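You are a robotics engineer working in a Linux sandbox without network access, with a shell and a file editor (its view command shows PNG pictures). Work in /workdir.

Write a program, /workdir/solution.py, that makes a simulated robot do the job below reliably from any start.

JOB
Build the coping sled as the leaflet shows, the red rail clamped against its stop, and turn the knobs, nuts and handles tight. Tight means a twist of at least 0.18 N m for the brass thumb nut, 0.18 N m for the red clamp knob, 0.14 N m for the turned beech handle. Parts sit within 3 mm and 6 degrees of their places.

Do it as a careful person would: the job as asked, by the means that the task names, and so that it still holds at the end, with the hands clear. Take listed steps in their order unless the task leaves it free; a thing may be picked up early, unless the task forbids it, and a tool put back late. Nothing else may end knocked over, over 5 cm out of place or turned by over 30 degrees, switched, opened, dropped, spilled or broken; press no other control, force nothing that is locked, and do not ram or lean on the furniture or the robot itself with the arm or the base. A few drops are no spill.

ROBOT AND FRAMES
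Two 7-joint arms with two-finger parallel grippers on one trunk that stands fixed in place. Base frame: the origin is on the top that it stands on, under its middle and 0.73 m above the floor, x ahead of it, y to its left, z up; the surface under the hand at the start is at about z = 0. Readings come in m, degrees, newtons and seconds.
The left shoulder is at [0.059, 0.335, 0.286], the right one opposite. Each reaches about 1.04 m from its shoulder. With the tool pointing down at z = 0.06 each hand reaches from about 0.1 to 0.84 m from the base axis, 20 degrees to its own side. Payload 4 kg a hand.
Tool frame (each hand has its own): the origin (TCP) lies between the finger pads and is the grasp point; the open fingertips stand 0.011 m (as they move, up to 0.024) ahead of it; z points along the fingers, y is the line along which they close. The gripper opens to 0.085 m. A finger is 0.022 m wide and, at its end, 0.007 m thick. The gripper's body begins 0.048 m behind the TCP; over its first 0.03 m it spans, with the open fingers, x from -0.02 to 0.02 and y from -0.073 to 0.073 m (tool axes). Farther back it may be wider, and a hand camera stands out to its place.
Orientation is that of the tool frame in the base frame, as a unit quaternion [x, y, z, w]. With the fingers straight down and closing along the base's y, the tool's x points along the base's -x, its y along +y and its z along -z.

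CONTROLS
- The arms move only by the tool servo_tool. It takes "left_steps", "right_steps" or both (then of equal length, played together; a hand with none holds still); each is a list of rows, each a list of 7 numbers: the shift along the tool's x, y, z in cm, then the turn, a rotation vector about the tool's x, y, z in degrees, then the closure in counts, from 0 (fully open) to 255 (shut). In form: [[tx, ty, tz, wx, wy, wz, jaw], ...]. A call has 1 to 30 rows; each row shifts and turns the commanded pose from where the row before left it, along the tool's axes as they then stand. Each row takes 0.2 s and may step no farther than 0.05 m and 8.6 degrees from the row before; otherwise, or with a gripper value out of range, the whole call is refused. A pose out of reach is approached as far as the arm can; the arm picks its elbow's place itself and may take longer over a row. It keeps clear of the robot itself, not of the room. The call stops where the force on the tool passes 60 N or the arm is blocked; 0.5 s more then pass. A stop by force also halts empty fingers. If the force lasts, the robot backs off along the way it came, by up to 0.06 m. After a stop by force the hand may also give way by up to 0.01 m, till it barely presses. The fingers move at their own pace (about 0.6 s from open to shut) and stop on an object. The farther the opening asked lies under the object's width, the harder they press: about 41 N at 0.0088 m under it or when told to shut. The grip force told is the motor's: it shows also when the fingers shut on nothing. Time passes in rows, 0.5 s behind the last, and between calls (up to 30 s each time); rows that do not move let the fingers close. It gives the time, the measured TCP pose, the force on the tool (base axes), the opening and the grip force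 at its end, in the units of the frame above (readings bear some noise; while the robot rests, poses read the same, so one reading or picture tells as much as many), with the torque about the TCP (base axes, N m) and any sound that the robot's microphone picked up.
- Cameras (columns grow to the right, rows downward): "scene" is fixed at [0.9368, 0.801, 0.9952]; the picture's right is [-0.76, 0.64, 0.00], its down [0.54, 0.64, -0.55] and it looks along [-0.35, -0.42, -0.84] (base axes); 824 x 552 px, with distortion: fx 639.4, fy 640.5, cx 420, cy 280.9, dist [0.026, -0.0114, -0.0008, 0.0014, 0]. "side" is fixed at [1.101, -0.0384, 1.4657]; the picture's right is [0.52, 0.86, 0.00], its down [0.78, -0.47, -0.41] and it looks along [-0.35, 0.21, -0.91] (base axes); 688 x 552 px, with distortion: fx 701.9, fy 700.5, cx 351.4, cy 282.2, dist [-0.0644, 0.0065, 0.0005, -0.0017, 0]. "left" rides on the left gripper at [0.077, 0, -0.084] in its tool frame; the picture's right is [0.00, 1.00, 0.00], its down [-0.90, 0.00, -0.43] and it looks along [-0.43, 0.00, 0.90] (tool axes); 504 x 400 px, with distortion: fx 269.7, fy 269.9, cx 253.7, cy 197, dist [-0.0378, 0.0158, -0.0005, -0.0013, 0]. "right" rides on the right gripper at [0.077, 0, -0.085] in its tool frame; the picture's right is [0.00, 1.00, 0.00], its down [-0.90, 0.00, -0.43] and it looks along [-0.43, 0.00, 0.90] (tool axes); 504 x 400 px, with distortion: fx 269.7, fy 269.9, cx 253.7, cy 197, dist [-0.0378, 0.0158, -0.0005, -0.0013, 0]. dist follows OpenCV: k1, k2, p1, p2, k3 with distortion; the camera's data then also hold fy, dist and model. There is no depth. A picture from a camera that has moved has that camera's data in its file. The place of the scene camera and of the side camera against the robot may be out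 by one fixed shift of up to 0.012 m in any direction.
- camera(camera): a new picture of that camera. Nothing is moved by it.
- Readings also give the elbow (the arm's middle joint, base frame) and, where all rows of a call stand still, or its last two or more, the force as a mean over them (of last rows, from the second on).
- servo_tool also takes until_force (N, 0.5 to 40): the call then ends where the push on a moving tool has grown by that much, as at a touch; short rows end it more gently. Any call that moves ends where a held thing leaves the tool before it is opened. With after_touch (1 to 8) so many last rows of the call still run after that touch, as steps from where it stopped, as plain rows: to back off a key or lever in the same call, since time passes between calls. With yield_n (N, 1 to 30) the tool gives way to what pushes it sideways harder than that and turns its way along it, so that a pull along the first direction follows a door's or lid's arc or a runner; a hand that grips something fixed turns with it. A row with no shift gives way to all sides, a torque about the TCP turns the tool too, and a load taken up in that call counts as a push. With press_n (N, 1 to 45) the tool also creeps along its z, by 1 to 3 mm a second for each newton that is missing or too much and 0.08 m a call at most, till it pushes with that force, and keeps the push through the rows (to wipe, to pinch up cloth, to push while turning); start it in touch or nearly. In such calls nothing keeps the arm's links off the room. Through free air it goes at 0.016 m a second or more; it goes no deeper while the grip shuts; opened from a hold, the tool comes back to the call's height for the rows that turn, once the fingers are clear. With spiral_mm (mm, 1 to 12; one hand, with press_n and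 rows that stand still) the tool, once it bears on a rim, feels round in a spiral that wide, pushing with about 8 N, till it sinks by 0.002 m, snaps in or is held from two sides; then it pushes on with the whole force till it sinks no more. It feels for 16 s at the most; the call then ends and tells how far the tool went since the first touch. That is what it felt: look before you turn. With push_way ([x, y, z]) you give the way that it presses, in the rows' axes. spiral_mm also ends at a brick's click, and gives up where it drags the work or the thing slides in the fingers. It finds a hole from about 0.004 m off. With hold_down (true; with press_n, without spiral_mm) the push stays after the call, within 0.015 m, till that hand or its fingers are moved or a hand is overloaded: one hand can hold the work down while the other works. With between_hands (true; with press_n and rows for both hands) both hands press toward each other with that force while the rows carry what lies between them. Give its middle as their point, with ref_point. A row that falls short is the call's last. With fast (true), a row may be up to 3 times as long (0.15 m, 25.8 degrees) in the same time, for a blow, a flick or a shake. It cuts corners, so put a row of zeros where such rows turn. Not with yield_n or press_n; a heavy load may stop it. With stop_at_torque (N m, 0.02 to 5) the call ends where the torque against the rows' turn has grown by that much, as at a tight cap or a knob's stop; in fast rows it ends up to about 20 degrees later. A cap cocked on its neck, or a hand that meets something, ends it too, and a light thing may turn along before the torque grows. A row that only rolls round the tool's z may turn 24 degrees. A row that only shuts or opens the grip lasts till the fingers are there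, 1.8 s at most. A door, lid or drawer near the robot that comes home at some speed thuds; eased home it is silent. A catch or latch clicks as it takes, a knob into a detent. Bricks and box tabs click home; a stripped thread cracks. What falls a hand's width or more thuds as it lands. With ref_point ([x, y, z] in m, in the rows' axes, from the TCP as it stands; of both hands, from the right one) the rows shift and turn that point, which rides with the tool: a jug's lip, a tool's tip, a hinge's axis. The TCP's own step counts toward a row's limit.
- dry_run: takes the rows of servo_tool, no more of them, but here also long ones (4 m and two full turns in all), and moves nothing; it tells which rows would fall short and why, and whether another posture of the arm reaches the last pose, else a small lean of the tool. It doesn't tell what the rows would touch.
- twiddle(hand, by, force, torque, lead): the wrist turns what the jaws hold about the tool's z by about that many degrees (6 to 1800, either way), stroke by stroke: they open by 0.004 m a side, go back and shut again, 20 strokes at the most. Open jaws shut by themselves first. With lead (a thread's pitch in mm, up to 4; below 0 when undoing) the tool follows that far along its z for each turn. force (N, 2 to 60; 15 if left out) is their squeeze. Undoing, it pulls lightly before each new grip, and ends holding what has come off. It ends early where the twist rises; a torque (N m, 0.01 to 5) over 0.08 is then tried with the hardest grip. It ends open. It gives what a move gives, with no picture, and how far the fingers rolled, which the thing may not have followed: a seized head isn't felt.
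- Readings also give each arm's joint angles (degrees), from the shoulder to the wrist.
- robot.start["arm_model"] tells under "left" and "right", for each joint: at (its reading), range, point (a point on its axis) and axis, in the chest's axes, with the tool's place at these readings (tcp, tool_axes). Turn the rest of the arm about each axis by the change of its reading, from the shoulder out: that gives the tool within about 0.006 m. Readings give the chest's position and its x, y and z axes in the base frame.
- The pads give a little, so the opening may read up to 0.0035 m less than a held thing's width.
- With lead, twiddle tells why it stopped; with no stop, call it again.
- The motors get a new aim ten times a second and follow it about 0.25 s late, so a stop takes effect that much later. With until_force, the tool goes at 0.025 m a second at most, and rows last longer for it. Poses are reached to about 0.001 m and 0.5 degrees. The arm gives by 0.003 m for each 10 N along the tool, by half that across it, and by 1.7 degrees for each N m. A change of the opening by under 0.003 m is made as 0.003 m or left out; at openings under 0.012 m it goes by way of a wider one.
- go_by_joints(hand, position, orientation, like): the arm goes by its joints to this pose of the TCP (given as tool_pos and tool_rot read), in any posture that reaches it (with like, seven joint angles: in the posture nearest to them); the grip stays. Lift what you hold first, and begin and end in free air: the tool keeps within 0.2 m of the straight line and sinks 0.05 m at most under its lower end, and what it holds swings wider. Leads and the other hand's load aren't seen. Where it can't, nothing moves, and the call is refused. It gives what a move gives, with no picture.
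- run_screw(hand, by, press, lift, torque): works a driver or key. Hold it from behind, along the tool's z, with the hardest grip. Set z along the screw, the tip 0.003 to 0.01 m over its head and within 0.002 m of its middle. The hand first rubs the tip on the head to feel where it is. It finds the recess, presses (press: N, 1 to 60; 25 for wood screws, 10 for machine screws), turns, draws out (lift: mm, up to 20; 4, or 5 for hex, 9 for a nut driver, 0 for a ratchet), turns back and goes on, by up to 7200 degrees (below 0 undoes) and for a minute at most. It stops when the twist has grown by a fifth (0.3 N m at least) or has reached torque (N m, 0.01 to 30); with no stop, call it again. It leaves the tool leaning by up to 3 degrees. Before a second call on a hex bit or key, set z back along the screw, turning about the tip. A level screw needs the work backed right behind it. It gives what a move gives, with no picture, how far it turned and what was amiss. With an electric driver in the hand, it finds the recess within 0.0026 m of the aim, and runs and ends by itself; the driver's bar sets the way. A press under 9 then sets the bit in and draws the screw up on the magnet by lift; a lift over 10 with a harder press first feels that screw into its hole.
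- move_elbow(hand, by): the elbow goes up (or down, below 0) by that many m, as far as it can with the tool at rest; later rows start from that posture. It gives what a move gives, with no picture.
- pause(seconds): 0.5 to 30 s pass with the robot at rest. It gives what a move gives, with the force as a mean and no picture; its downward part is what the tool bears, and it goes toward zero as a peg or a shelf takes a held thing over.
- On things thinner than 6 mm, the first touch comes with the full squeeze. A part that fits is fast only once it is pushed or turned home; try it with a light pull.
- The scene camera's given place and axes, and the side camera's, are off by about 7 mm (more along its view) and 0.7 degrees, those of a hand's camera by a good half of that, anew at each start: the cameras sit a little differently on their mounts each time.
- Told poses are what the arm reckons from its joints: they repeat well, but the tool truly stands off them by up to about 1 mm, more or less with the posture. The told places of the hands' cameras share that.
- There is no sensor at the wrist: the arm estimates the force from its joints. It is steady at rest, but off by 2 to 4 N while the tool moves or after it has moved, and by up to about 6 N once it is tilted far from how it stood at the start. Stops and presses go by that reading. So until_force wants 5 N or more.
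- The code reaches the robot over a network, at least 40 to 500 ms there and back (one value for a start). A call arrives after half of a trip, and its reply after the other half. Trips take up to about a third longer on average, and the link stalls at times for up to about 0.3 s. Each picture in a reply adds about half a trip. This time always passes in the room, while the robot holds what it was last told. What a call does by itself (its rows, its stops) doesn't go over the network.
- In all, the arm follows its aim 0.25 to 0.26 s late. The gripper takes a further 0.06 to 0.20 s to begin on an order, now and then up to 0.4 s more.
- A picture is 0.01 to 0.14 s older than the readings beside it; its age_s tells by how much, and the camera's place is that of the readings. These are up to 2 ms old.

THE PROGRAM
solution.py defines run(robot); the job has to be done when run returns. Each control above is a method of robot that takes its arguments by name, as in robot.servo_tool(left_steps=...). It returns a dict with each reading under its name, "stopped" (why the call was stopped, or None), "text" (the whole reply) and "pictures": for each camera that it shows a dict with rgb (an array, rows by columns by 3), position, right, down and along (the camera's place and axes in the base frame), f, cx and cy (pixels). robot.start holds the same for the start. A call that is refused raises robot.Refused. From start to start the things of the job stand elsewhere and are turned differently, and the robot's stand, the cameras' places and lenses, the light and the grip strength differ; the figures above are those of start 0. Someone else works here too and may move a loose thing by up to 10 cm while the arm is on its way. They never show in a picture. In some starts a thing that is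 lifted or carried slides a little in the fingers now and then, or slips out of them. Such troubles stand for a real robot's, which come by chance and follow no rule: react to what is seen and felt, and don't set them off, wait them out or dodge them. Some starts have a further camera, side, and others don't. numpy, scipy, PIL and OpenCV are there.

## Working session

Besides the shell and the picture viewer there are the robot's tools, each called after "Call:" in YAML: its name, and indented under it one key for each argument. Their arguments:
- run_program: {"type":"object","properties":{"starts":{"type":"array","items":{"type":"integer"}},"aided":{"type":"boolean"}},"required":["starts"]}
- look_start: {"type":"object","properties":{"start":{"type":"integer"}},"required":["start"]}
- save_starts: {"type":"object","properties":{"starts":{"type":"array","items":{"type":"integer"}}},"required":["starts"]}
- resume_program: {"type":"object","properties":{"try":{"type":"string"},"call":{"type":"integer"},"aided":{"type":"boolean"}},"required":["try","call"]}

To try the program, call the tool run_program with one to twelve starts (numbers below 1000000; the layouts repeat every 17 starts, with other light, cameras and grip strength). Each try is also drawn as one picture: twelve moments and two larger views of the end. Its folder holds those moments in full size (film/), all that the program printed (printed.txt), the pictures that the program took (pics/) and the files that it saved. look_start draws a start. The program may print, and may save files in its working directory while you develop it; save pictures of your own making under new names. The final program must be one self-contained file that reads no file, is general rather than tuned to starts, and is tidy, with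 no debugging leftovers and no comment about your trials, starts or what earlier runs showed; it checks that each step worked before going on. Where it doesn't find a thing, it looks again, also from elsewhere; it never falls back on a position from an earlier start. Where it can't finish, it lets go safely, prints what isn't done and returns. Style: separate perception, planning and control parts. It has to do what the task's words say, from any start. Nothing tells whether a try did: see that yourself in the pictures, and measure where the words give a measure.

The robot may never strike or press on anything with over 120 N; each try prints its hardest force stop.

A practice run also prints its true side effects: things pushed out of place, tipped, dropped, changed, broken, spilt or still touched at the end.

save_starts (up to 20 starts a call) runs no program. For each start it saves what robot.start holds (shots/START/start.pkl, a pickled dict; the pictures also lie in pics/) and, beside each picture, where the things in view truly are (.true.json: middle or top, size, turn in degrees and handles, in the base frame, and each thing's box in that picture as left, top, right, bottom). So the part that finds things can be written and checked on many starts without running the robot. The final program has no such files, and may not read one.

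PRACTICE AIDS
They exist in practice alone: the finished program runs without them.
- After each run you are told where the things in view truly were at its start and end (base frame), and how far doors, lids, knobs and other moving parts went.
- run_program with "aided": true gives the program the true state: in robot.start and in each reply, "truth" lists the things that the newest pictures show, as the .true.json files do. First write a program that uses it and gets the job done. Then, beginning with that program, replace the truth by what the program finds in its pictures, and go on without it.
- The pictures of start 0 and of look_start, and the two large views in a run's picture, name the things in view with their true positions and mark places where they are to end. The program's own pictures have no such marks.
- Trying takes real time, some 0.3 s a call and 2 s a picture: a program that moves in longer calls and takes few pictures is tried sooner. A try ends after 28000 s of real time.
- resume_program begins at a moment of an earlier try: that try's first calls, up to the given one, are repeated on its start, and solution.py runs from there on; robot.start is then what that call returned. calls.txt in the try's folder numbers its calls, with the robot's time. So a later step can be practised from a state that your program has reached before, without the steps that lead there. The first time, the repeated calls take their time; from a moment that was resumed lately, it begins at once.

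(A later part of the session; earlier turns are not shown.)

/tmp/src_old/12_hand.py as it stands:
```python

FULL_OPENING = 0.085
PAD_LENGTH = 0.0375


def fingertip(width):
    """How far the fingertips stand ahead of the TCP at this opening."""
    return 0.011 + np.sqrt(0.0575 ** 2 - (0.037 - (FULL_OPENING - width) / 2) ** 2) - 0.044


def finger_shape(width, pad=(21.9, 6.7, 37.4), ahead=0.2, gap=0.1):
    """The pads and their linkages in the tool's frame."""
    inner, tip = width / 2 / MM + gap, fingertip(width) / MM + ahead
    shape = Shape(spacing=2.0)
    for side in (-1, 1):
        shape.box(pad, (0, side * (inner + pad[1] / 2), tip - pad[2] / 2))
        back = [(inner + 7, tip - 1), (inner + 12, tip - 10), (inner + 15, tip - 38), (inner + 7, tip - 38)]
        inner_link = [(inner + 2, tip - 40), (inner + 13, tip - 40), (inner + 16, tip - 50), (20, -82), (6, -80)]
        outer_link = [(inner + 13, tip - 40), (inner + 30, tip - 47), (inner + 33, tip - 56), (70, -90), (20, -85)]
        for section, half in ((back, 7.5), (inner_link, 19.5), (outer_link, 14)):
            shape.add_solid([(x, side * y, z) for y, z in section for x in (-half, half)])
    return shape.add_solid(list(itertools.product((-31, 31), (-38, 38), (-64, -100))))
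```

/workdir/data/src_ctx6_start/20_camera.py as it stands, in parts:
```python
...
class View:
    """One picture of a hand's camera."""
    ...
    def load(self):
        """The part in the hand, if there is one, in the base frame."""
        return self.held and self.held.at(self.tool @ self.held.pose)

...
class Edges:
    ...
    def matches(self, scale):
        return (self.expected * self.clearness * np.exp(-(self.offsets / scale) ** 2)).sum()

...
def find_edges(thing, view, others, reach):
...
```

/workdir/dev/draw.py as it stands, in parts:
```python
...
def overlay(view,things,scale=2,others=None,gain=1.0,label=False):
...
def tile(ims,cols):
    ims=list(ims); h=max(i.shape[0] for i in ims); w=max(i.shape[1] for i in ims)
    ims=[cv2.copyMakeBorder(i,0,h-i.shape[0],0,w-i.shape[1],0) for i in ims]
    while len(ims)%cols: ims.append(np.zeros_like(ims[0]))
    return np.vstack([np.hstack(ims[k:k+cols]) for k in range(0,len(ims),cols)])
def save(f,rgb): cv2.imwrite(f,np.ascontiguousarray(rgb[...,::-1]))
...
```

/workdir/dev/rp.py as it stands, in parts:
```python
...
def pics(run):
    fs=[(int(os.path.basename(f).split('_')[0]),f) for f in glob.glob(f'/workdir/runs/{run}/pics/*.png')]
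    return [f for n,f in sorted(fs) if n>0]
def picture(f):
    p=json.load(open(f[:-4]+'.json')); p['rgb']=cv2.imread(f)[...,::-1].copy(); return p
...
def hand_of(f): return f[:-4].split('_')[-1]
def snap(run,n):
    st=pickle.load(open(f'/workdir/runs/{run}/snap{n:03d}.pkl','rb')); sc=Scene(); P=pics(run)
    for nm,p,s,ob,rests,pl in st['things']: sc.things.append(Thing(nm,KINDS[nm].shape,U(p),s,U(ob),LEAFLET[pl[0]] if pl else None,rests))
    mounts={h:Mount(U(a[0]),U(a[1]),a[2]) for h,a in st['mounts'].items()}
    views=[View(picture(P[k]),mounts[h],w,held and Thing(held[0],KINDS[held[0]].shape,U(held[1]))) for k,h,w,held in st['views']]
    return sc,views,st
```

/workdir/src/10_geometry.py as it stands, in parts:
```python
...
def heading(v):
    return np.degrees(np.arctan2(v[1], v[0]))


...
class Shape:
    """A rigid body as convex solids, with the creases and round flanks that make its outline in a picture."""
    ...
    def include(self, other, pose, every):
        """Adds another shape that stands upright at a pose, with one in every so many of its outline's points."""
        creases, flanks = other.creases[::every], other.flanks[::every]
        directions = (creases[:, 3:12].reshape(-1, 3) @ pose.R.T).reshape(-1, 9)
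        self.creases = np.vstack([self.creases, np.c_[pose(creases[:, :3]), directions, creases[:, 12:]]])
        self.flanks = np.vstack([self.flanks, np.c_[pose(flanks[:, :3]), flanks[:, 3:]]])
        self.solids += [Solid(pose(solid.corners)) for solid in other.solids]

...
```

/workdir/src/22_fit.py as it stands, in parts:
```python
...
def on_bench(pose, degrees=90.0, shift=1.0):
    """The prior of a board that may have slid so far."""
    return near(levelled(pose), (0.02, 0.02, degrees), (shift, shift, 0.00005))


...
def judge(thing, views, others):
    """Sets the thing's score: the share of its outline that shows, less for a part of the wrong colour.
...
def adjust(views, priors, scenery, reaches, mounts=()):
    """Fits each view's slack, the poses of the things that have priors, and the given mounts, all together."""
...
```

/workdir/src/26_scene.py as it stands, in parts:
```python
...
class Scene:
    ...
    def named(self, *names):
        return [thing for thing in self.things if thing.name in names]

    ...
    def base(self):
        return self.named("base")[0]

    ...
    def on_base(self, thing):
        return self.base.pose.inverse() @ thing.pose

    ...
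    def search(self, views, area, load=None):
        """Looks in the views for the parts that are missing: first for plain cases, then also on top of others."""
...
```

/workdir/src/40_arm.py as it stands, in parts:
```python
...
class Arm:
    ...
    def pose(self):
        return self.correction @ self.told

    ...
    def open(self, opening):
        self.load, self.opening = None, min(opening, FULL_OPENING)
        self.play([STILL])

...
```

```bash
cd /workdir; cat > dev/st3.py <<'E'
import re,glob,os,sys,numpy as np
rows=[]
for run in sorted(glob.glob('/workdir/runs/01[89]*')):
    T=open(run+'/log.txt').read()
    for part in re.split(r'\n  t=\d+ move ',T)[1:]:
        name=part.split()[0]
        if name!=sys.argv[1] or 'twists' not in part: continue
        F=float(re.search(r'gripped w \S+ F ([\d.]+)',part)[1])
        for a,i,g in re.findall(r'twists \[([^\]]*)\] idle (\S+).*\n   stroke t=\S+ to go (\S+)',part):
            if float(g)<150: rows.append((F,run[19:],int(g),float(i),' '.join('%3d'%round(100*float(x)) for x in a.split())))
for r in sorted(rows,key=lambda r:r[:2]): print('%.0f %s go%5d idle %5.2f  %s'%r)
E
python3 dev/st3.py nut; echo; python3 dev/st3.py handle
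```

```text
20 tart31 go  -56 idle -0.03   17  20  15   9  15  20  15  14  14  20  31  35
20 tart31 go -101 idle -0.03   32  27  27  16  10  15  29  26  29  25  23
20 tart31 go   44 idle  0.05   -2  -5 -24 -29
20 tart31 go  -35 idle  0.05    0   8  21  19  23  16  11   6   6  11  18   6
20 tart31 go -348 idle  0.05   -3  -2  -9  14  13  17  20  22  18   7  10  28
20 tart31 go -648 idle  0.05   -3   4   8  18  25  20  18  27   7   2  12  24
20 tart31 go -727 idle  0.03   26  16  11   6  -4   1   9  19  14   6  20  17
20 tart31 go -977 idle  0.01    8   5  -4  -9 -15 -15
20 tart28 go  -69 idle -0.06   33  28  18  16  34  17  20   4  15  24  33  25
20 tart28 go -118 idle -0.06   12  16  11   6  15  20  28  24  16  12   6   4
20 tart28 go -264 idle -0.06   26  18  14   8   6  12  29  24  22  30  18  16
20 tart28 go -312 idle -0.07    6  17  15  31  21  25  22  12  19  10  29  21
20 tart28 go -167 idle -0.11   24  24  22  11  22  11  24  35  28  21  18  14
20 tart28 go -215 idle -0.11    6  -1  26  46  24  22  22  20  10  20  26  28
24 tart30 go  -51 idle  0.10  -11   3  11  11   6  23  45  33  27  15  20  15
24 tart30 go  -99 idle  0.10  -12  18  15  32  28  41  32  24  18  26  28  25
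25 tart30 go   33 idle  0.04   11   4  -2   2   9  -4  -6  -4
25 tart30 go  -50 idle  0.04   33  28  28  36  21  -9  21  30  43
25 tart30 go  -98 idle  0.04   20   8  12   4  -2  -2  42  36  34  34  30  20
27 tart29 go   32 idle -0.01   -6  16  -1  -3  -8  -5   7
27 tart29 go  -73 idle -0.01   21  18  12  16  26  14  10  32  40  47  24
27 tart29 go -121 idle -0.03    8  12  20  13  18  37  35  16  28  27  20  12
27 tart29 go -103 idle -0.01   18  17  18  22  19  18  28  28  20  18  11   6
27 tart29 go -150 idle -0.00    8  16  20  42  22  14   4  22  -2  29  24  32
29 tart32 go  -61 idle -0.02    8  18  30  40  16   5   7  13 -11  32  46  28
29 tart32 go -109 idle -0.02    6  26  12   8  18  24  32  15  14  22  22  18
30 tart26 go -163 idle  0.03    0  14  36  22  18  15  12  29  39  32  39
30 tart26 go -200 idle  0.04   14  36  31  11   6  10  44  40  52
30 tart26 go -112 idle  0.08   26  29  18  28  -1  12  16  10  34  28  24  13
30 tart26 go -160 idle  0.07    9  13  27  35  35  33   7  18  11  -1  19  42
30 tart32 go  -47 idle -0.02   -1  -1  24  14   9  11  26  35  43  27  19  21
30 tart32 go  -95 idle -0.03    1  -1  24  18  21  12  25   4  17   1  16  33
32 tart33 go  -66 idle -0.01   23  39  24   4  12  17  27  10  10  22  35  27
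32 tart33 go  -93 idle -0.02   14  16  12  12   8  34  54
32 tart33 go  -79 idle  0.00   32  20  26  24  26  20   2   6  30  38  24  10
32 tart33 go -128 idle  0.00   11  -1  16   9  30  24  32  41  10  11  18  19
41 tart27 go  -52 idle  0.03   34  32  40  39  45  49
41 tart27 go  -80 idle  0.04   19  31  20  25  48  43  45
41 tart27 go  -53 idle  0.04   39  15  39  31  46  32
41 tart27 go  -81 idle  0.04   39  30  12  12  27  50  46

20 tart31 go  -48 idle  0.08    8  12  16  21  12   8   8  12  16  18  26  18
20 tart31 go  -96 idle  0.04   16  13  21  21  17  23  36  40  23  20  17  36
20 tart28 go  -40 idle -0.04   14  18  19  30  23  22  23  31  43  28
20 tart28 go  -72 idle -0.05   20  24  34  40  43  25  18  31
20 tart31 go  -44 idle  0.04   12  26  33  31  34  16  16  17  25  21  24
20 tart31 go  -91 idle  0.05   30   7  23  26  14  13   7  17  21   6   7  17
24 tart30 go -155 idle  0.08   29  15  24  15  44  19  29  38  28
24 tart30 go -192 idle  0.06   24  34  28  10  27  26  34  24  30
25 tart30 go  -47 idle  0.16   28   8   2   4  21  15  26  25  24  28  40  48
25 tart30 go  -96 idle  0.14   15  20  15  11  12  31  28   4  35  31  25  33
26 tart29 go  -16 idle -0.04    8  28  30  52
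27 tart29 go  -23 idle  0.00   23  29  34  36  41  42
27 tart29 go  -50 idle  0.03   13  45  39  30  28  28  40
29 tart26 go  -23 idle -0.04   20  29  35  44  43  47
29 tart26 go  -26 idle -0.02   64
29 tart32 go  -19 idle -0.01   32  36  12  50  56
30 tart26 go  -31 idle  0.02   19  23  31  38  13  35  48  50
30 tart26 go  -51 idle  0.00   36  45  33  43  44
32 tart33 go  -48 idle -0.08    4  11   1  -8   4   1  21  27  20  16  21  23
32 tart33 go  -78 idle -0.10   35  41  30  29  30  60
32 tart33 go  -23 idle -0.01   35  50  38  36  25  34
32 tart33 go  -52 idle -0.01   31  21  30  25  48  40  18
40 tart27 go   -3 idle  0.03   54
40 tart27 go   -7 idle  0.06   44  57
```

```bash
cd /workdir/dev; export OMP_NUM_THREADS=1 OPENBLAS_NUM_THREADS=1; cat > t1.py <<'E'
from rp import *
run='019_start32'
for n in list(range(19,40))+[62,63,64,65,66,67,68]:
    try: sc,views,st=snap(run,n)
    except Exception as e: continue
    b=sc.base.pose; k=sc.named('backer')[0]
    h=b(np.array([0.0385,0.064,0]))
    print(n,views[0].mount is not None and st['views'][0][1],len(views),'hole',(h[:2]*1000).round(1),'yaw %.1f'%heading(b.R[:,0]),'held' if views[0].held else '')
st=pickle.load(open(f'/workdir/runs/{run}/snap024.pkl','rb'))
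for h,a in st['mounts'].items(): print(h,(a[1][1]*1000).round(1),np.degrees(Rotation.from_matrix(a[1][0]).as_rotvec()).round(2))
E
python3 t1.py; cat ../src/20_camera.py
```

```text
19 left 1 hole [512.9 150.2] yaw 165.2 
20 left 1 hole [513.7 151.1] yaw 165.1 held
21 left 1 hole [513.3 151. ] yaw 165.2 held
22 left 1 hole [513.6 151.3] yaw 165.1 
23 right 1 hole [513.6 150.8] yaw 165.2 
24 right 1 hole [512.1 153. ] yaw 165.4 held
25 right 1 hole [516.9 149.9] yaw 165.4 held
26 right 1 hole [516.8 149.1] yaw 165.3 held
27 right 1 hole [516.6 149. ] yaw 165.3 held
28 right 1 hole [517.2 148.8] yaw 165.3 held
29 right 1 hole [516.8 148.6] yaw 165.2 held
30 right 1 hole [516.8 148.9] yaw 165.3 held
31 right 1 hole [516.9 148.7] yaw 165.2 held
32 right 1 hole [516.8 148.6] yaw 165.2 held
33 right 1 hole [516.9 148.8] yaw 165.3 held
34 right 1 hole [517.2 151.3] yaw 165.3 
35 right 4 hole [513.  152.7] yaw 165.3 
39 right 1 hole [513.4 150.6] yaw 164.6 
62 right 1 hole [516.9 148.8] yaw 165.3 held
63 right 1 hole [517.  148.7] yaw 165.3 held
64 right 1 hole [516.8 148.7] yaw 165.2 held
65 right 1 hole [516.8 148.8] yaw 165.0 held
66 right 1 hole [517.4 151.1] yaw 165.3 
67 right 4 hole [514.1 152.2] yaw 165.3 
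right [-2.6  1.9  5.7] [-0.12  0.5  -0.31]


# ======================================================================================================================
# Perception
# ======================================================================================================================

# Each colour as the middle and the spread of log(R/G), log(G/B) and log brightness, with the mats' grey as zero.
COLOURS = {
    "bench": ((0.20, 0.21, 0.0), (0.035, 0.03, 0.25)),
    "mat": ((0.0, 0.0, 0.0), (0.03, 0.025, 0.14)),
    "blue": ((-0.15, -0.17, 0.0), (0.06, 0.05, 0.4)),
    "paper": ((0.05, 0.13, 0.3), (0.035, 0.04, 0.35)),
    "amber": ((0.33, 0.54, 0.0), (0.04, 0.06, 0.3)),
    "orange": ((0.72, 0.38, -0.1), (0.1, 0.06, 0.4)),
    "walnut": ((0.38, 0.30, -0.25), (0.04, 0.04, 0.35)),
    "pine": ((0.13, 0.30, 0.45), (0.06, 0.06, 0.3)),
    "red": ((0.9, 0.1, -0.1), (0.22, 0.08, 0.4)),
    "beech": ((0.28, 0.40, 0.2), (0.05, 0.06, 0.3)),
    "brass": ((0.27, 0.95, -0.2), (0.09, 0.2, 0.6)),
    "yellow": ((0.22, 1.0, 0.3), (0.11, 0.35, 0.4)),
    "white": ((0.02, 0.05, 0.6), (0.04, 0.04, 0.17)),
    "black": ((0.06, 0.05, -0.8), (0.05, 0.05, 0.3)),
    "metal": ((0.04, 0.04, 0.3), (0.05, 0.05, 0.45)),
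}
GROUND_COLOURS = ("bench", "mat", "blue")
EDGE_DIRECTIONS = 8


@dataclass
class Mount:
    """Where a hand's camera sits on its tool as told, what the pictures show that to be off by, and its colour cast."""
    told: Pose
    error: Pose = Pose()
    cast: tuple = (0.0, 0.0)


def camera_pose(picture):
    left, _, right = np.linalg.svd(np.array([picture[key] for key in ("right", "down", "along")], float).T)
    return Pose(left @ right, picture["position"])


class View:
    """One picture of a hand's camera."""

    def __init__(self, picture, mount, width, held=None):
        self.smooth = cv2.GaussianBlur(np.asarray(picture["rgb"], np.float32), (0, 0), 0.6)
        self.size = self.smooth.shape[:2]
        self.focal = np.array([picture["f"], picture.get("fy", picture["f"])])
        self.middle = np.array([picture["cx"], picture["cy"]])
        self.distortion = np.array(picture.get("dist", np.zeros(5)), float)
        self.told, self.mount, self.width, self.held = camera_pose(picture), mount, width, held
        self.slack = Pose()  # how far the arm stood off its told pose for this picture
        self.colour_maps = {}

    @property
    def tool(self):
        return self.told @ self.slack @ self.mount.told.inverse()

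    @property
    def fingers(self):
        return Thing("fingers", finger_shape(self.width), self.tool)

    @property
    def load(self):
        """The part in the hand, if there is one, in the base frame."""
        return self.held and self.held.at(self.tool @ self.held.pose)

    @property
    def pose(self):
        return self.told @ self.slack @ self.mount.error

    def pixels(self, local):
        """Pixel positions of points given in the camera's frame."""
        depth = np.maximum(local[..., 2], 1e-3)
        x, y = (local[..., 0] / depth).clip(-2, 2), (local[..., 1] / depth).clip(-2, 2)
        k1, k2, p1, p2, k3 = self.distortion[:5]
        r2 = x * x + y * y
        gain = 1 + r2 * (k1 + r2 * (k2 + r2 * k3))
        bent = np.stack([x * gain + 2 * p1 * x * y + p2 * (r2 + 2 * x * x),
                         y * gain + 2 * p2 * x * y + p1 * (r2 + 2 * y * y)], -1)
        return bent * self.focal + self.middle

    def project(self, points):
        return self.pixels(self.pose.local(points))

    def inside(self, pixels, margin):
        return ((pixels >= margin) & (pixels <= np.array(self.size[::-1]) - 1 - margin)).all(-1)

    def sample(self, image, pixels):
        pixels = pixels.astype(np.float32)
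        return cv2.remap(image, pixels[..., 0], pixels[..., 1], cv2.INTER_LINEAR, borderMode=cv2.BORDER_REPLICATE)

    def nearest_edges(self, pixels, normals, reach):
        """Along each normal: the offset (px) to the clearest edge nearby and how clear it is (0 to 1)."""
        steps = np.arange(-reach - 1.0, reach + 1.1, 0.5)
        line = pixels[:, None] + steps[:, None] * normals[:, None]
        aside = normals[:, None, ::-1] * (1, -1)
        before, here, after = (self.sample(self.smooth, line + k * aside) for k in (-1, 0, 1))
        profile = (before + here + after) / 3
        slope = np.linalg.norm(profile[:, 2:] - profile[:, :-2], axis=-1)
        along = np.linalg.norm(after - before, axis=-1)[:, 2:-2] / 2
        peak, floor = slope[:, 1:-1], 4 + 0.04 * profile[:, 2:-2].mean(-1)
        clearness = peak ** 2 / (peak ** 2 + floor ** 2 + 2 * along ** 2)
        is_peak = (peak >= slope[:, :-2]) & (peak > slope[:, 2:])
        merit = is_peak * clearness * peak ** 0.3 * np.exp(-(steps[2:-2] / reach) ** 2)
        rows, best = np.arange(len(pixels)), merit.argmax(1)
        low, top, high = (slope[rows, best + k] for k in range(3))
        offset = steps[best + 2] + (0.25 * (low - high) / np.minimum(low - 2 * top + high, -1e-6)).clip(-0.5, 0.5)
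        return offset, clearness[rows, best] * is_peak[rows, best]

    def cells(self, pixels):
        """Row and column of each pixel, and whether the picture shows the room there."""
        rows = (pixels[..., 1] + 0.5).clip(0, self.size[0] - 1).astype(np.int32)
        columns = (pixels[..., 0] + 0.5).clip(0, self.size[1] - 1).astype(np.int32)
        return rows, columns, self.inside(pixels, 1) & ~self.blind[rows, columns]

    def silhouette(self, pose, solids, margin):
        """The pixels that solids at a pose cover."""
        mask = np.zeros(self.size, np.uint8)
        placed = self.pose.inverse() @ pose
        for solid in solids:
            points = placed(solid.corners)
            if solid.radius > 0.06 or points[:, 2].min() < 0.01:
                points = np.linspace(points[:, None], points[None], 16).reshape(-1, 3)
                points = points[(np.abs(points[:, :2]).max(1) < 1.9 * points[:, 2])]
            if len(points) > 2:
                cv2.fillConvexPoly(mask, cv2.convexHull(self.pixels(points).round().astype(np.int32)), 1)
        return cv2.dilate(mask, np.ones((2 * margin + 1,) * 2, np.uint8)) > 0

    def blind(self):
        """The pixels that the hand itself covers."""
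        return self.silhouette(self.tool, self.fingers.shape.solids, 3)

    def tints(self):
        """Log(R/G), log(G/B) and the log brightness against the surroundings, at each pixel."""
        logs = np.log(self.smooth + 8)
        light = logs.mean(-1)
        coarse = np.where(self.blind, np.median(light[~self.blind]), light)[::4, ::4]
        around = cv2.resize(cv2.medianBlur((coarse * 45).astype(np.uint8), 25), self.size[::-1]) / np.float32(45)
        return np.dstack([logs[..., 0] - logs[..., 1], logs[..., 1] - logs[..., 2], light - around])

    def density(self, colour):
        middle, spread = np.float32(COLOURS[colour])
        miss = (((self.tints - middle - np.float32([*self.mount.cast, 0])) / spread) ** 2).sum(-1)
        return (1 + miss / 6) ** -4.5 / spread.prod()

    def ground_density(self):
        return 2 * sum(self.density(colour) for colour in GROUND_COLOURS) + 3

    def colour(self, name):
        """How sure it is (0 to 255) at each pixel that this colour and not the bare ground shows there."""
        if name not in self.colour_maps:
            density = self.density(name)
            share = 2 * density / self.ground_density if name in GROUND_COLOURS else \
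                density / (density + self.ground_density)
            self.colour_maps[name] = (255 * share).astype(np.uint8)
        return self.colour_maps[name]

    def edge_distances(self):
        """For each of several directions: how far (in quarter pixels) each pixel lies from an edge that runs so."""
        roots = cv2.GaussianBlur(np.sqrt(self.smooth + 4), (0, 0), 0.7)
        across, down = cv2.Sobel(roots, -1, 1, 0), cv2.Sobel(roots, -1, 0, 1)
        channel = (across ** 2 + down ** 2).argmax(-1)[..., None]
        across, down = (np.take_along_axis(slope, channel, -1)[..., 0] * 200 for slope in (across, down))
        low = max(2.2 * np.median(np.hypot(across, down)), 110)
        edges = cv2.Canny(across.astype(np.int16), down.astype(np.int16), low, 1.8 * low, L2gradient=True) > 0
        direction = (np.arctan2(down, across) / np.pi + 0.5) * EDGE_DIRECTIONS
        maps = []
        for k in range(EDGE_DIRECTIONS):
            alike = np.abs((direction - k + EDGE_DIRECTIONS / 2) % EDGE_DIRECTIONS - EDGE_DIRECTIONS / 2) < 0.95
            maps.append(cv2.distanceTransform((~(edges & alike)).astype(np.uint8), cv2.DIST_L2, 3))
        return (np.array(maps) * 4).clip(0, 255).astype(np.uint8)


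@dataclass
class Edges:
    """The outline points of a thing that one view should show, and where it does show edges."""
    points: np.ndarray  # in the base frame
    gradients: np.ndarray  # pixels across the edge for each metre that a point moves
    offsets: np.ndarray  # pixels from the point to the edge that was seen
    clearness: np.ndarray
    expected: np.ndarray
    index: np.ndarray

    def weights(self, scale):
        return self.expected * self.clearness / (1 + (self.offsets / scale) ** 2) ** 2

    def matches(self, scale):
        return (self.expected * self.clearness * np.exp(-(self.offsets / scale) ** 2)).sum()

    def rows(self, about):
        """How the offsets answer to a turn about a point and to a shift."""
        return np.hstack([np.cross(self.points - about, self.gradients), self.gradients])


def hidden(points, eye, things, shrink=0.0006):
    """Which points lie behind one of the things."""
    result = np.zeros(len(points), bool)
    if len(points):
        middle = points.mean(0)
        spread = np.linalg.norm(points - middle, axis=1).max()
        for thing in things:
            own_eye, own_middle = thing.pose.local(eye), thing.pose.local(middle)
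            ray = own_eye - own_middle
            for solid in thing.shape.solids:
                nearest = own_middle + ray * min(max((solid.centre - own_middle) @ ray / (ray @ ray), 0), 1)
                if np.linalg.norm(solid.centre - nearest) < solid.radius + spread:
                    result |= solid.hides(thing.pose.local(points), own_eye, shrink)
    return result


def in_the_way(thing, view, others):
    """What may hide a thing in a view: the other things and the part in the hand."""
    return [*others, view.load] if view.held and view.held.shape is not thing.shape else others


def find_edges(thing, view, others, reach):
    camera = view.pose
    points, tangents, expected = (a[0] for a in thing.shape.outline(thing.pose.local(camera.t)[None]))
    points, tangents = thing.pose(points), tangents @ thing.pose.R.T
    pixels = view.project(points)
    index = np.flatnonzero((expected > 0) & view.inside(pixels, 3))
    if thing.name != "fingers":
        index = index[view.cells(pixels[index])[2]]
    index = index[~hidden(points[index], camera.t, [thing])]
    index = index[~hidden(points[index], camera.t, in_the_way(thing, view, others), -0.0008)]
    points, tangents, pixels = points[index], tangents[index], pixels[index]
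    if not len(index):
        return Edges(points, points, *np.zeros((3, 0)), index)
    jacobian = (view.project(points[:, None] + 1e-4 * np.eye(3)) - pixels[:, None]) / 1e-4
    normals = unit(np.einsum("nk,nkp->np", tangents, jacobian))[:, ::-1] * (1, -1)
    offsets, clearness = view.nearest_edges(pixels, normals, reach)
    return Edges(points, np.einsum("nkp,np->nk", jacobian, normals), offsets, clearness, expected[index], index)
```

```bash
cd /workdir; grep -v 'fly\|aim\|>>' runs/019_start32/log.txt | awk '/t=515 move/,/STEP 6/' | grep -v 'in: above 28\|backer miss' | awk 'NR>8' | cut -c1-200
```

```text
   w061 base 0.42/129 [-0.2 -0.1 -0. ] [ 0.  0. -0.] slack [ 0.4 -0.1  0.2] | held 0.24 [ 0.1  0.1 -0. ] [-0.2  0.1  0. ]
   w062 base 0.42/129 [ 0.2 -0.1  0. ] [-0. -0.  0.] slack [0.2 0.1 0.1] | held 0.24 [ 0.  -0.1 -0. ] [ 0.3 -0.  -0. ]
   w063 base 0.39/131 [-0.2 -0.  -0. ] [-0.  -0.  -0.1] slack [ 0.5 -0.1  0.1] | held 0.20 [-0. -0. -0.] [ 0.1 -0.   0. ]
   w064 base 0.41/129 [ 0.1 -0.2  0. ] [ 0.   0.  -0.2] slack [0.6 0.1 0.3] | held 0.20 [-0.1 -0.  -0. ] [ 0.1 -0.   0. ]
   w065 base 0.44/86 [0.3 2.6 0. ] [0.  0.  0.3] slack [ 0.2 -0.1 -0.2] | held 0.26 [-0.1  0.1 -0. ] [-0.6 -0.1  0. ]
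   w066 base 0.43/92 [-3.2  1.1 -0. ] [ 0. -0. -0.] slack [0.3 0.5 0. ] | peg 0.64 [0.6 0.5 0. ] [-0.5 -0.2 -2.5]
   looked round [0.392 0.043 0.005] missing {}
  t=642 move backer [0.517 0.171 0.023] tilt 0 sc 0.64 left c1.2 tilts 0/0 w76 gaps 5/4 drop 0 -> place
   w071 base 0.68/162 [-0.6  1.1 -0. ] [-0.   0.   0.3] slack [ 0.9  0.8 -0. ] | backer 0.85 [-0.7  0.4  0. ] [ 0.1  0.1 -0.7]
   gripped w 76.0/76.0 F 29.8 off [-0.5  0.3  0.6]
   w072 base 0.65/138 [-0.3 -0.2 -0. ] [ 0. -0.  0.] slack [ 0.6  0.8 -0. ] | held 0.62 [-0.1 -0.1 -0.1] [ 0.1 -0.1 -0.1]
   w073 base 0.55/90 [0.4 0.  0. ] [ 0.   0.  -0.1] slack [0.8 1.  0.1] | held 0.45 [-0. -0. -0.] [ 0.  -0.3 -0. ]
   in: above -0.5 (depth -1.0 travel 0) side [-0.2 -0.1] F [0.8 0.7 0.2]
   w074 base 0.66/166 [-0.1  0.  -0. ] [-0. -0. -0.] slack [1.  0.7 0.1] | backer 0.88 [ 0.4 -0.2  0.6] [ 0.2  0.  -0.1]
   left backer seen True 0.88 caught False misses [0.5 0.  0.4]
   looked round [0.519 0.171 0.024] missing {}
  t=705 move peg [0.4   0.041 0.016] tilt 83 sc 0.46 right c2.9 tilts 27/60 w15 gaps 8/4 drop 0 -> place
   w079 base 0.63/55 [-1.4  1.9 -0. ] [0.  0.  0.4] slack [ 0.3 -0.  -0.1] | peg 0.22 [-1.5  2.3  0. ] [0.1 0.3 2.4]
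   MISHAP the peg or the base isn't where it was
   looked round [0.4   0.041 0.016] missing {}
  t=743 move peg [0.393 0.041 0.003] tilt 83 sc 0.58 right c9.8 tilts 7/0 w15 gaps 8/4 drop 0 -> rest 90 [ 0.54  -0.061  0.016]
   w084 base 0.00/0 [ 0.  0. -0.] [-0.  0. -0.] slack [ 1.  -0.6  0.3] | peg 0.61 [-0.7  0.3  0. ] [-0.8  0.1 -0. ]
   gripped w 15.7/15.4 F 29.3 off [-0.  -0.4 -0.4]
   w085 base 0.24/2 [0. 0. 0.] [0. 0. 0.] slack [ 0.5 -0.5  0.1] | held 0.16 [-0.7  0.1 -1.4] [-0.   0.3  0.2]
   w086 base 0.00/0 [0. 0. 0.] [0. 0. 0.] slack [ 0.9 -0.8  0.1] | peg 0.37 [ 1.7  1.8 -0. ] [-0.2  0.2 -4.4]
   looked round [ 0.54  -0.061  0.016] missing {}
  t=793 move peg [ 0.541 -0.059  0.014] tilt 79 sc 0.46 left c2.2 tilts 34/45 w15 gaps 8/4 drop 7 -> place
   w091 base 0.69/74 [-0.3 -0.2 -0. ] [0.  0.  0.2] slack [0.5 0.2 0.1] | peg 0.59 [-0.7  0.9  0. ] [ 0.1 -0.   0.5]
   gripped w 15.7/15.4 F 30.3 off [-0.1 -0.2 -0.1]
   MISHAP the peg slipped out
   looked round [0.509 0.067 0.138] missing {}
  t=844 move peg [0.57  0.068 0.007] tilt 82 sc 0.65 right c2.6 tilts 22/60 w15 gaps 8/4 drop 7 -> place
   w096 base 0.54/132 [ 2.   1.4 -0. ] [-0.  -0.  -0.1] slack [ 0.7  0.4 -0.2] | peg 0.52 [1.6 1.  0. ] [-0.   0.1 -0.1]
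   gripped w 16.0/15.4 F 29.5 off [-0.3 -0.1 -0.1]
   w097 base 0.58/158 [ 0.8 -2.1 -0. ] [ 0.  -0.   0.3] slack [ 0.4  0.1 -0.2] | held 0.19 [ 0.1 -1.   1. ] [ 2.7  0.3 -0.6]
   w098 base 0.48/151 [ 0.6 -0.6 -0. ] [-0. -0.  0.] slack [0.6 0.1 0.6] | held 0.17 [-0.1 -0.2 -0. ] [ 0.9 -0.2 -0. ]
   w099 base 0.41/131 [ 0.3 -0.1 -0. ] [ 0. -0.  0.] slack [0.6 0.4 0.4] | held 0.20 [-0.  -0.1 -0. ] [ 0.3 -0.  -0. ]
   w100 base 0.39/133 [-0.2 -0.1 -0. ] [ 0.  0. -0.] slack [0.6 0.1 0.3] | held 0.22 [-0.  -0.1  0. ] [ 0.2 -0.1 -0. ]
   w101 base 0.41/131 [ 0.1 -0.2  0. ] [-0. -0. -0.] slack [ 0.2 -0.2  0.3] | held 0.23 [ 0. -0.  0.] [-0. -0.  0.]
   in: above 8.1 (depth 6.7 travel 30.2) side [-0.9  1.2] F [-2.6  3.6  0.6]
   w102 base 0.55/154 [-0.7  0.6  0. ] [ 0.   0.  -0.2] slack [ 0.7 -0.1 -0. ] | peg 0.18 [ 0.6 -0.9 -8.6] [-0.2 -0.2 -0.2]
   left peg seen False 0.18 caught False misses [ 0.6 -0.3  0.1]
   looked round [0.517 0.149 0.026] missing {'peg': 1}
  t=933 move backer [0.52  0.17  0.021] tilt 0 sc 0.52 left c1.3 tilts 0/0 w76 gaps 5/4 drop 0 -> place
   w107 base 0.66/163 [-1.   0.5 -0. ] [ 0. -0.  0.] slack [ 0.8  0.9 -0. ] | backer 0.66 [-1.1  0.7  0. ] [0.2 0.9 0.5]
   gripped w 76.0/76.0 F 30.0 off [ 0.2  0.9 -0.1]
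   w108 base 0.66/134 [0.  0.1 0. ] [-0.   0.   0.1] slack [ 0.9  1.  -0.2] | held 0.55 [ 0.6  0.1 -2. ] [-0.   0.2  0. ]
   w109 base 0.59/95 [ 0.1 -0.   0. ] [ 0.  0. -0.] slack [ 0.8  1.  -0.1] | held 0.40 [ 0.1 -0.   0. ] [ 0.  -0.4  0. ]
   in: above -0.6 (depth -1.0 travel 0) side [-0.3  0.4] F [1.9 0.1 1. ]
   w110 base 0.68/157 [-0.2  0.1 -0. ] [-0. -0. -0.] slack [0.8 0.9 0.2] | backer 0.78 [ 0.3 -0.   0.4] [-0.1 -0.1  0.2]
   left backer seen True 0.78 caught False misses [ 0.4 -0.1  0.3]
   looked round [0.519 0.172 0.024] missing {'peg': 1}
  t=1002 move peg [0.526 0.189 0.022] tilt 5 sc 0.41 left c0.8 tilts 5/0 w15 gaps 8/4 drop 0 -> place
   w115 base 0.65/167 [ 0.1 -0.6  0. ] [ 0.   0.  -0.1] slack [1.2 0.4 0.4] | peg 0.43 [-0.8  2.2  0. ] [-0.9 -0.1 -0. ]
  t=1026 move peg [0.525 0.192 0.022] tilt 6 sc 0.43 left c0.9 tilts 6/0 w15 gaps 8/4 drop 0 -> place
   w116 base 0.68/173 [-0.1  0.  -0. ] [-0.  0. -0.] slack [1.2 0.5 0.1] | peg 0.43 [-0.3  0.1  0. ] [ 0.2  0.7 -0.1]
   gripped w 16.0/15.4 F 30.0 off [ 0. -0.  0.]
   w117 base 0.66/134 [-0.2  0.4  0. ] [-0. -0. -0.] slack [1.1 1.  0.5] | held 0.42 [-1.3  0.  -2.1] [-0.  -3.3 -0. ]
   w118 base 0.62/130 [ 0.  -0.1 -0. ] [-0.  0.  0.] slack [1.1 0.9 0.3] | held 0.43 [-0.1  0.  -0. ] [-0.  0. -0.]
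   in: above -0.9 (depth -1.0 travel 30.2) side [-0.1  0.4] F [ 0.8 -0.3 -1.6]
   w119 base 0.64/123 [-0.2  0.1  0. ] [ 0. -0. -0.] slack [0.9 0.8 0.2] | peg 0.51 [ 0.4 -0.3  0.4] [ 0.2  0.1 -0. ]
   left peg seen True 0.51 caught False misses [ 0.5 -0.5  0.2]
   NO PLAN
   surveyed, missing {}
STEP 6 collar clock 1140.2 real 1732 cpu 191
```

```bash
cd /workdir/dev; export OMP_NUM_THREADS=1 OPENBLAS_NUM_THREADS=1; cat > t2.py <<'E'
from rp import *
run='019_start32'
sc,v0,st=snap(run,23)
mount=v0[0].mount
print('survey mount',(mount.error.t*1000).round(1),np.degrees(Rotation.from_matrix(mount.error.R).as_rotvec()).round(2))
views=v0
for n in (24,25,27,34,35):
    s,v,_=snap(run,n)
    for x in v: x.mount=mount
    views+=v
P=pics(run)
sv=[View(picture(f),mount,0.0851) for f in P[:6]]
print([hand_of(f) for f in P[:7]])
shape, members = Shape(), [sc.base] + sc.built
for thing in members: shape.include(thing.shape, sc.on_base(thing), 5 if thing.place else 1)
sled, others = replace(sc.base, shape=shape), [t for t in sc.things if t not in members]
def scores(): 
    out=[]
    for v in views: judge(sled,[v],others); out.append(round(sled.score,2))
    return out
print(scores())
for it in range(3):
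    adjust(views,{sled:on_bench(sled.pose,1,0.003)}|{m:on_bench(m.pose,0.1,0.0003) for m in sc.mats},[sled]+others,(7,5,4,3,2,2),[mount])
    print((mount.error.t*1000).round(1),np.degrees(Rotation.from_matrix(mount.error.R).as_rotvec()).round(2),'hole',(sled.pose(np.array([.0385,.064,0]))*1000).round(1),scores())
    print([ (v.slack.t*1000).round(1).tolist() for v in views])
save('/tmp/m.png',tile([overlay(views[k],[sled,views[k].fingers],2) for k in (2,5)],2))
E
python3 t2.py
```

```text
survey mount [-2.6  1.9  5.7] [-0.12  0.5  -0.31]
['right', 'right', 'right', 'right', 'right', 'right', 'left']
[np.float64(0.18), np.float64(0.21), np.float64(0.22), np.float64(0.2), np.float64(0.23), np.float64(0.36), np.float64(0.23), np.float64(0.33), np.float64(0.24)]
[-0.6  3.6  7.6] [ 0.06  0.3  -0.33] hole [513.2 150.6  -0. ] [np.float64(0.68), np.float64(0.47), np.float64(0.45), np.float64(0.39), np.float64(0.67), np.float64(0.64), np.float64(0.65), np.float64(0.67), np.float64(0.65)]
[[0.5, -0.0, 0.2], [0.3, 0.2, -0.4], [0.1, 0.2, -0.4], [0.2, -0.1, -0.2], [0.4, 0.1, 0.2], [0.2, -0.2, -0.2], [-0.2, 0.6, -0.2], [0.5, 0.9, 0.4], [0.9, 0.2, -0.2]]
[0.2 4.6 7.3] [ 0.19  0.2  -0.29] hole [513.6 150.2   0. ] [np.float64(0.68), np.float64(0.61), np.float64(0.56), np.float64(0.58), np.float64(0.67), np.float64(0.64), np.float64(0.65), np.float64(0.68), np.float64(0.68)]
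[[0.3, -0.1, 0.3], [0.3, -0.2, 0.1], [0.1, -0.2, 0.1], [0.1, -0.2, 0.0], [0.3, -0.0, 0.4], [0.1, -0.2, -0.1], [-0.2, 0.2, -0.0], [0.1, 0.5, 0.4], [0.6, 0.1, -0.0]]
[0.2 4.6 7.3] [ 0.19  0.19 -0.27] hole [513.6 150.1   0. ] [np.float64(0.68), np.float64(0.61), np.float64(0.56), np.float64(0.58), np.float64(0.67), np.float64(0.64), np.float64(0.65), np.float64(0.68), np.float64(0.68)]
[[0.3, -0.0, 0.3], [0.3, -0.2, 0.1], [0.1, -0.2, 0.0], [0.1, -0.3, -0.0], [0.3, 0.0, 0.3], [0.1, -0.2, -0.1], [-0.1, 0.1, -0.1], [0.1, 0.4, 0.3], [0.5, 0.1, -0.1]]
```

View /tmp/m.png

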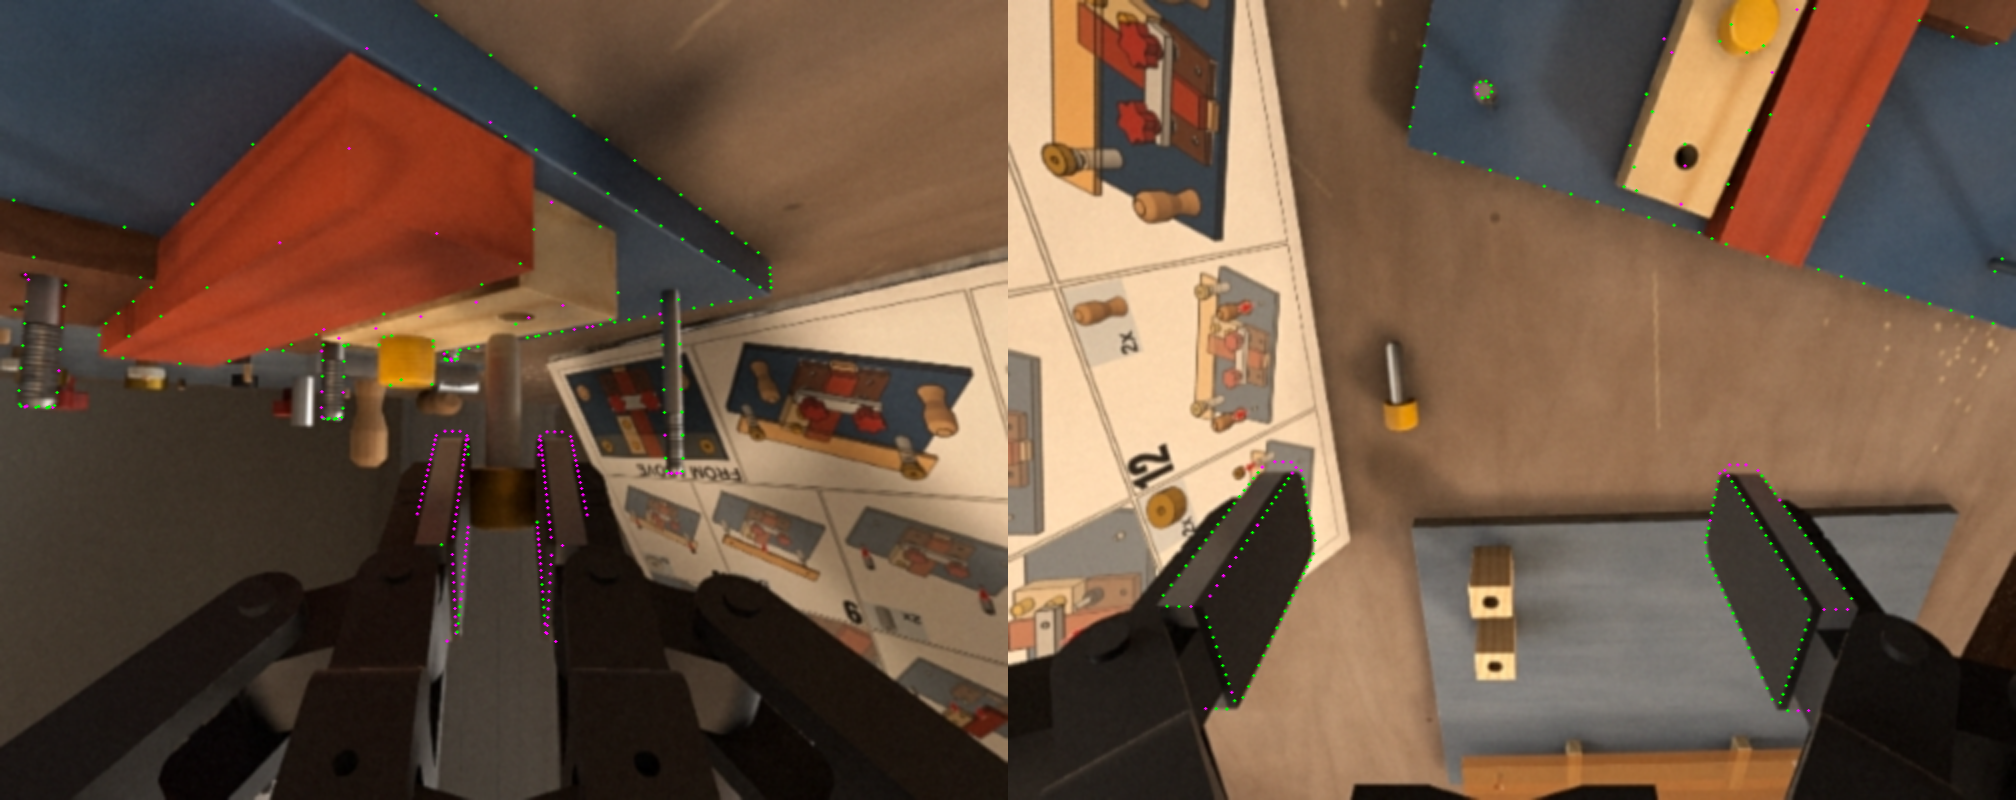

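```bash
cd /workdir/dev; export OMP_NUM_THREADS=1 OPENBLAS_NUM_THREADS=1; cat > t3.py <<'E'
from rp import *
run='019_start32'
ims=[]
for n in (25,35,21,22):
    sc,v,st=snap(run,n); v=v[0]
    f=v.fingers; judge_e=find_edges(f,v,[],2); print(n,judge_e.matches(1.15)/judge_e.expected.sum())
    ims.append(overlay(v,[f],3,gain=1.6)[560:1150,200:1350])
save('/tmp/m.png',tile(ims,2))
E
python3 t3.py; cat ../src/12_hand.py
```

```text
25 0.18869365969885118
35 0.31153087191156886
21 0.10049305555720299
22 0.7054648428368022


FULL_OPENING = 0.0851
PAD = np.array([0.0219, 0.0067, 0.0374])  # a finger pad's size along the tool's x, y and z


def fingertip(width):
    """How far the fingertips stand ahead of the TCP at this opening."""
    return 0.0111 + np.sqrt(0.0575 ** 2 - (0.037 - (FULL_OPENING - width) / 2) ** 2) - 0.044


@functools.lru_cache(64)
def finger_shape(width):
    """In the tool's frame: the two pads, their backs, the inner and the outer links, and the palm."""
    inner, tip, pad = width / 2 / MM, fingertip(width) / MM, PAD / MM
    shape = Shape(spacing=2.0)
    for side in (-1, 1):
        shape.box(pad, (0, side * (inner + pad[1] / 2), tip - pad[2] / 2))
    back = [(inner + 7, tip - 1), (inner + 12, tip - 10), (inner + 15, tip - 38), (inner + 7, tip - 38)]
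    inner_link = [(inner + 2, tip - 40), (inner + 13, tip - 40), (inner + 16, tip - 50), (20, -82), (6, -80)]
    outer_link = [(inner + 13, tip - 40), (inner + 30, tip - 47), (inner + 33, tip - 56), (62, -68), (70, -90),
                  (20, -85)]
    for section, half in ((back, 7.5), (inner_link, 19.5), (outer_link, 14)):
        for side in (-1, 1):
            shape.add_solid([(x, side * y, z) for y, z in section for x in (-half, half)])
    return shape.add_block((-31, 31), (-38, 38), (-64, -100))


def wrist_shape():
    """In the tool's frame: the hand behind its fingers, with both cameras' housings."""
    shape = Shape().cylinder(40, -250, -92).add_block((-20, 20), (-20, 20), (-47, -70))
    shape.add_block((-55, -30), (-19, 19), (-78, -124)).add_block((36, 75), (-47, 47), (-134, -172))
    return shape.add_block((60, 97), (-24, 24), (-78, -122)).add_block((36, 62), (-15, 15), (-102, -126))


@functools.lru_cache(64)
def hand_points(width):
    """Points on the fingers' ends, on their links and on the rest of the hand, each with the margin (mm) it adds."""
    solids = finger_shape(width).solids
    groups = ((solids[:4], 0.004, 0), (solids[4:], 0.007, 3), (wrist_shape().solids, 0.012, 6))
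    return [(np.vstack([solid.surface(spacing) for solid in group]), margin) for group, spacing, margin in groups]
```

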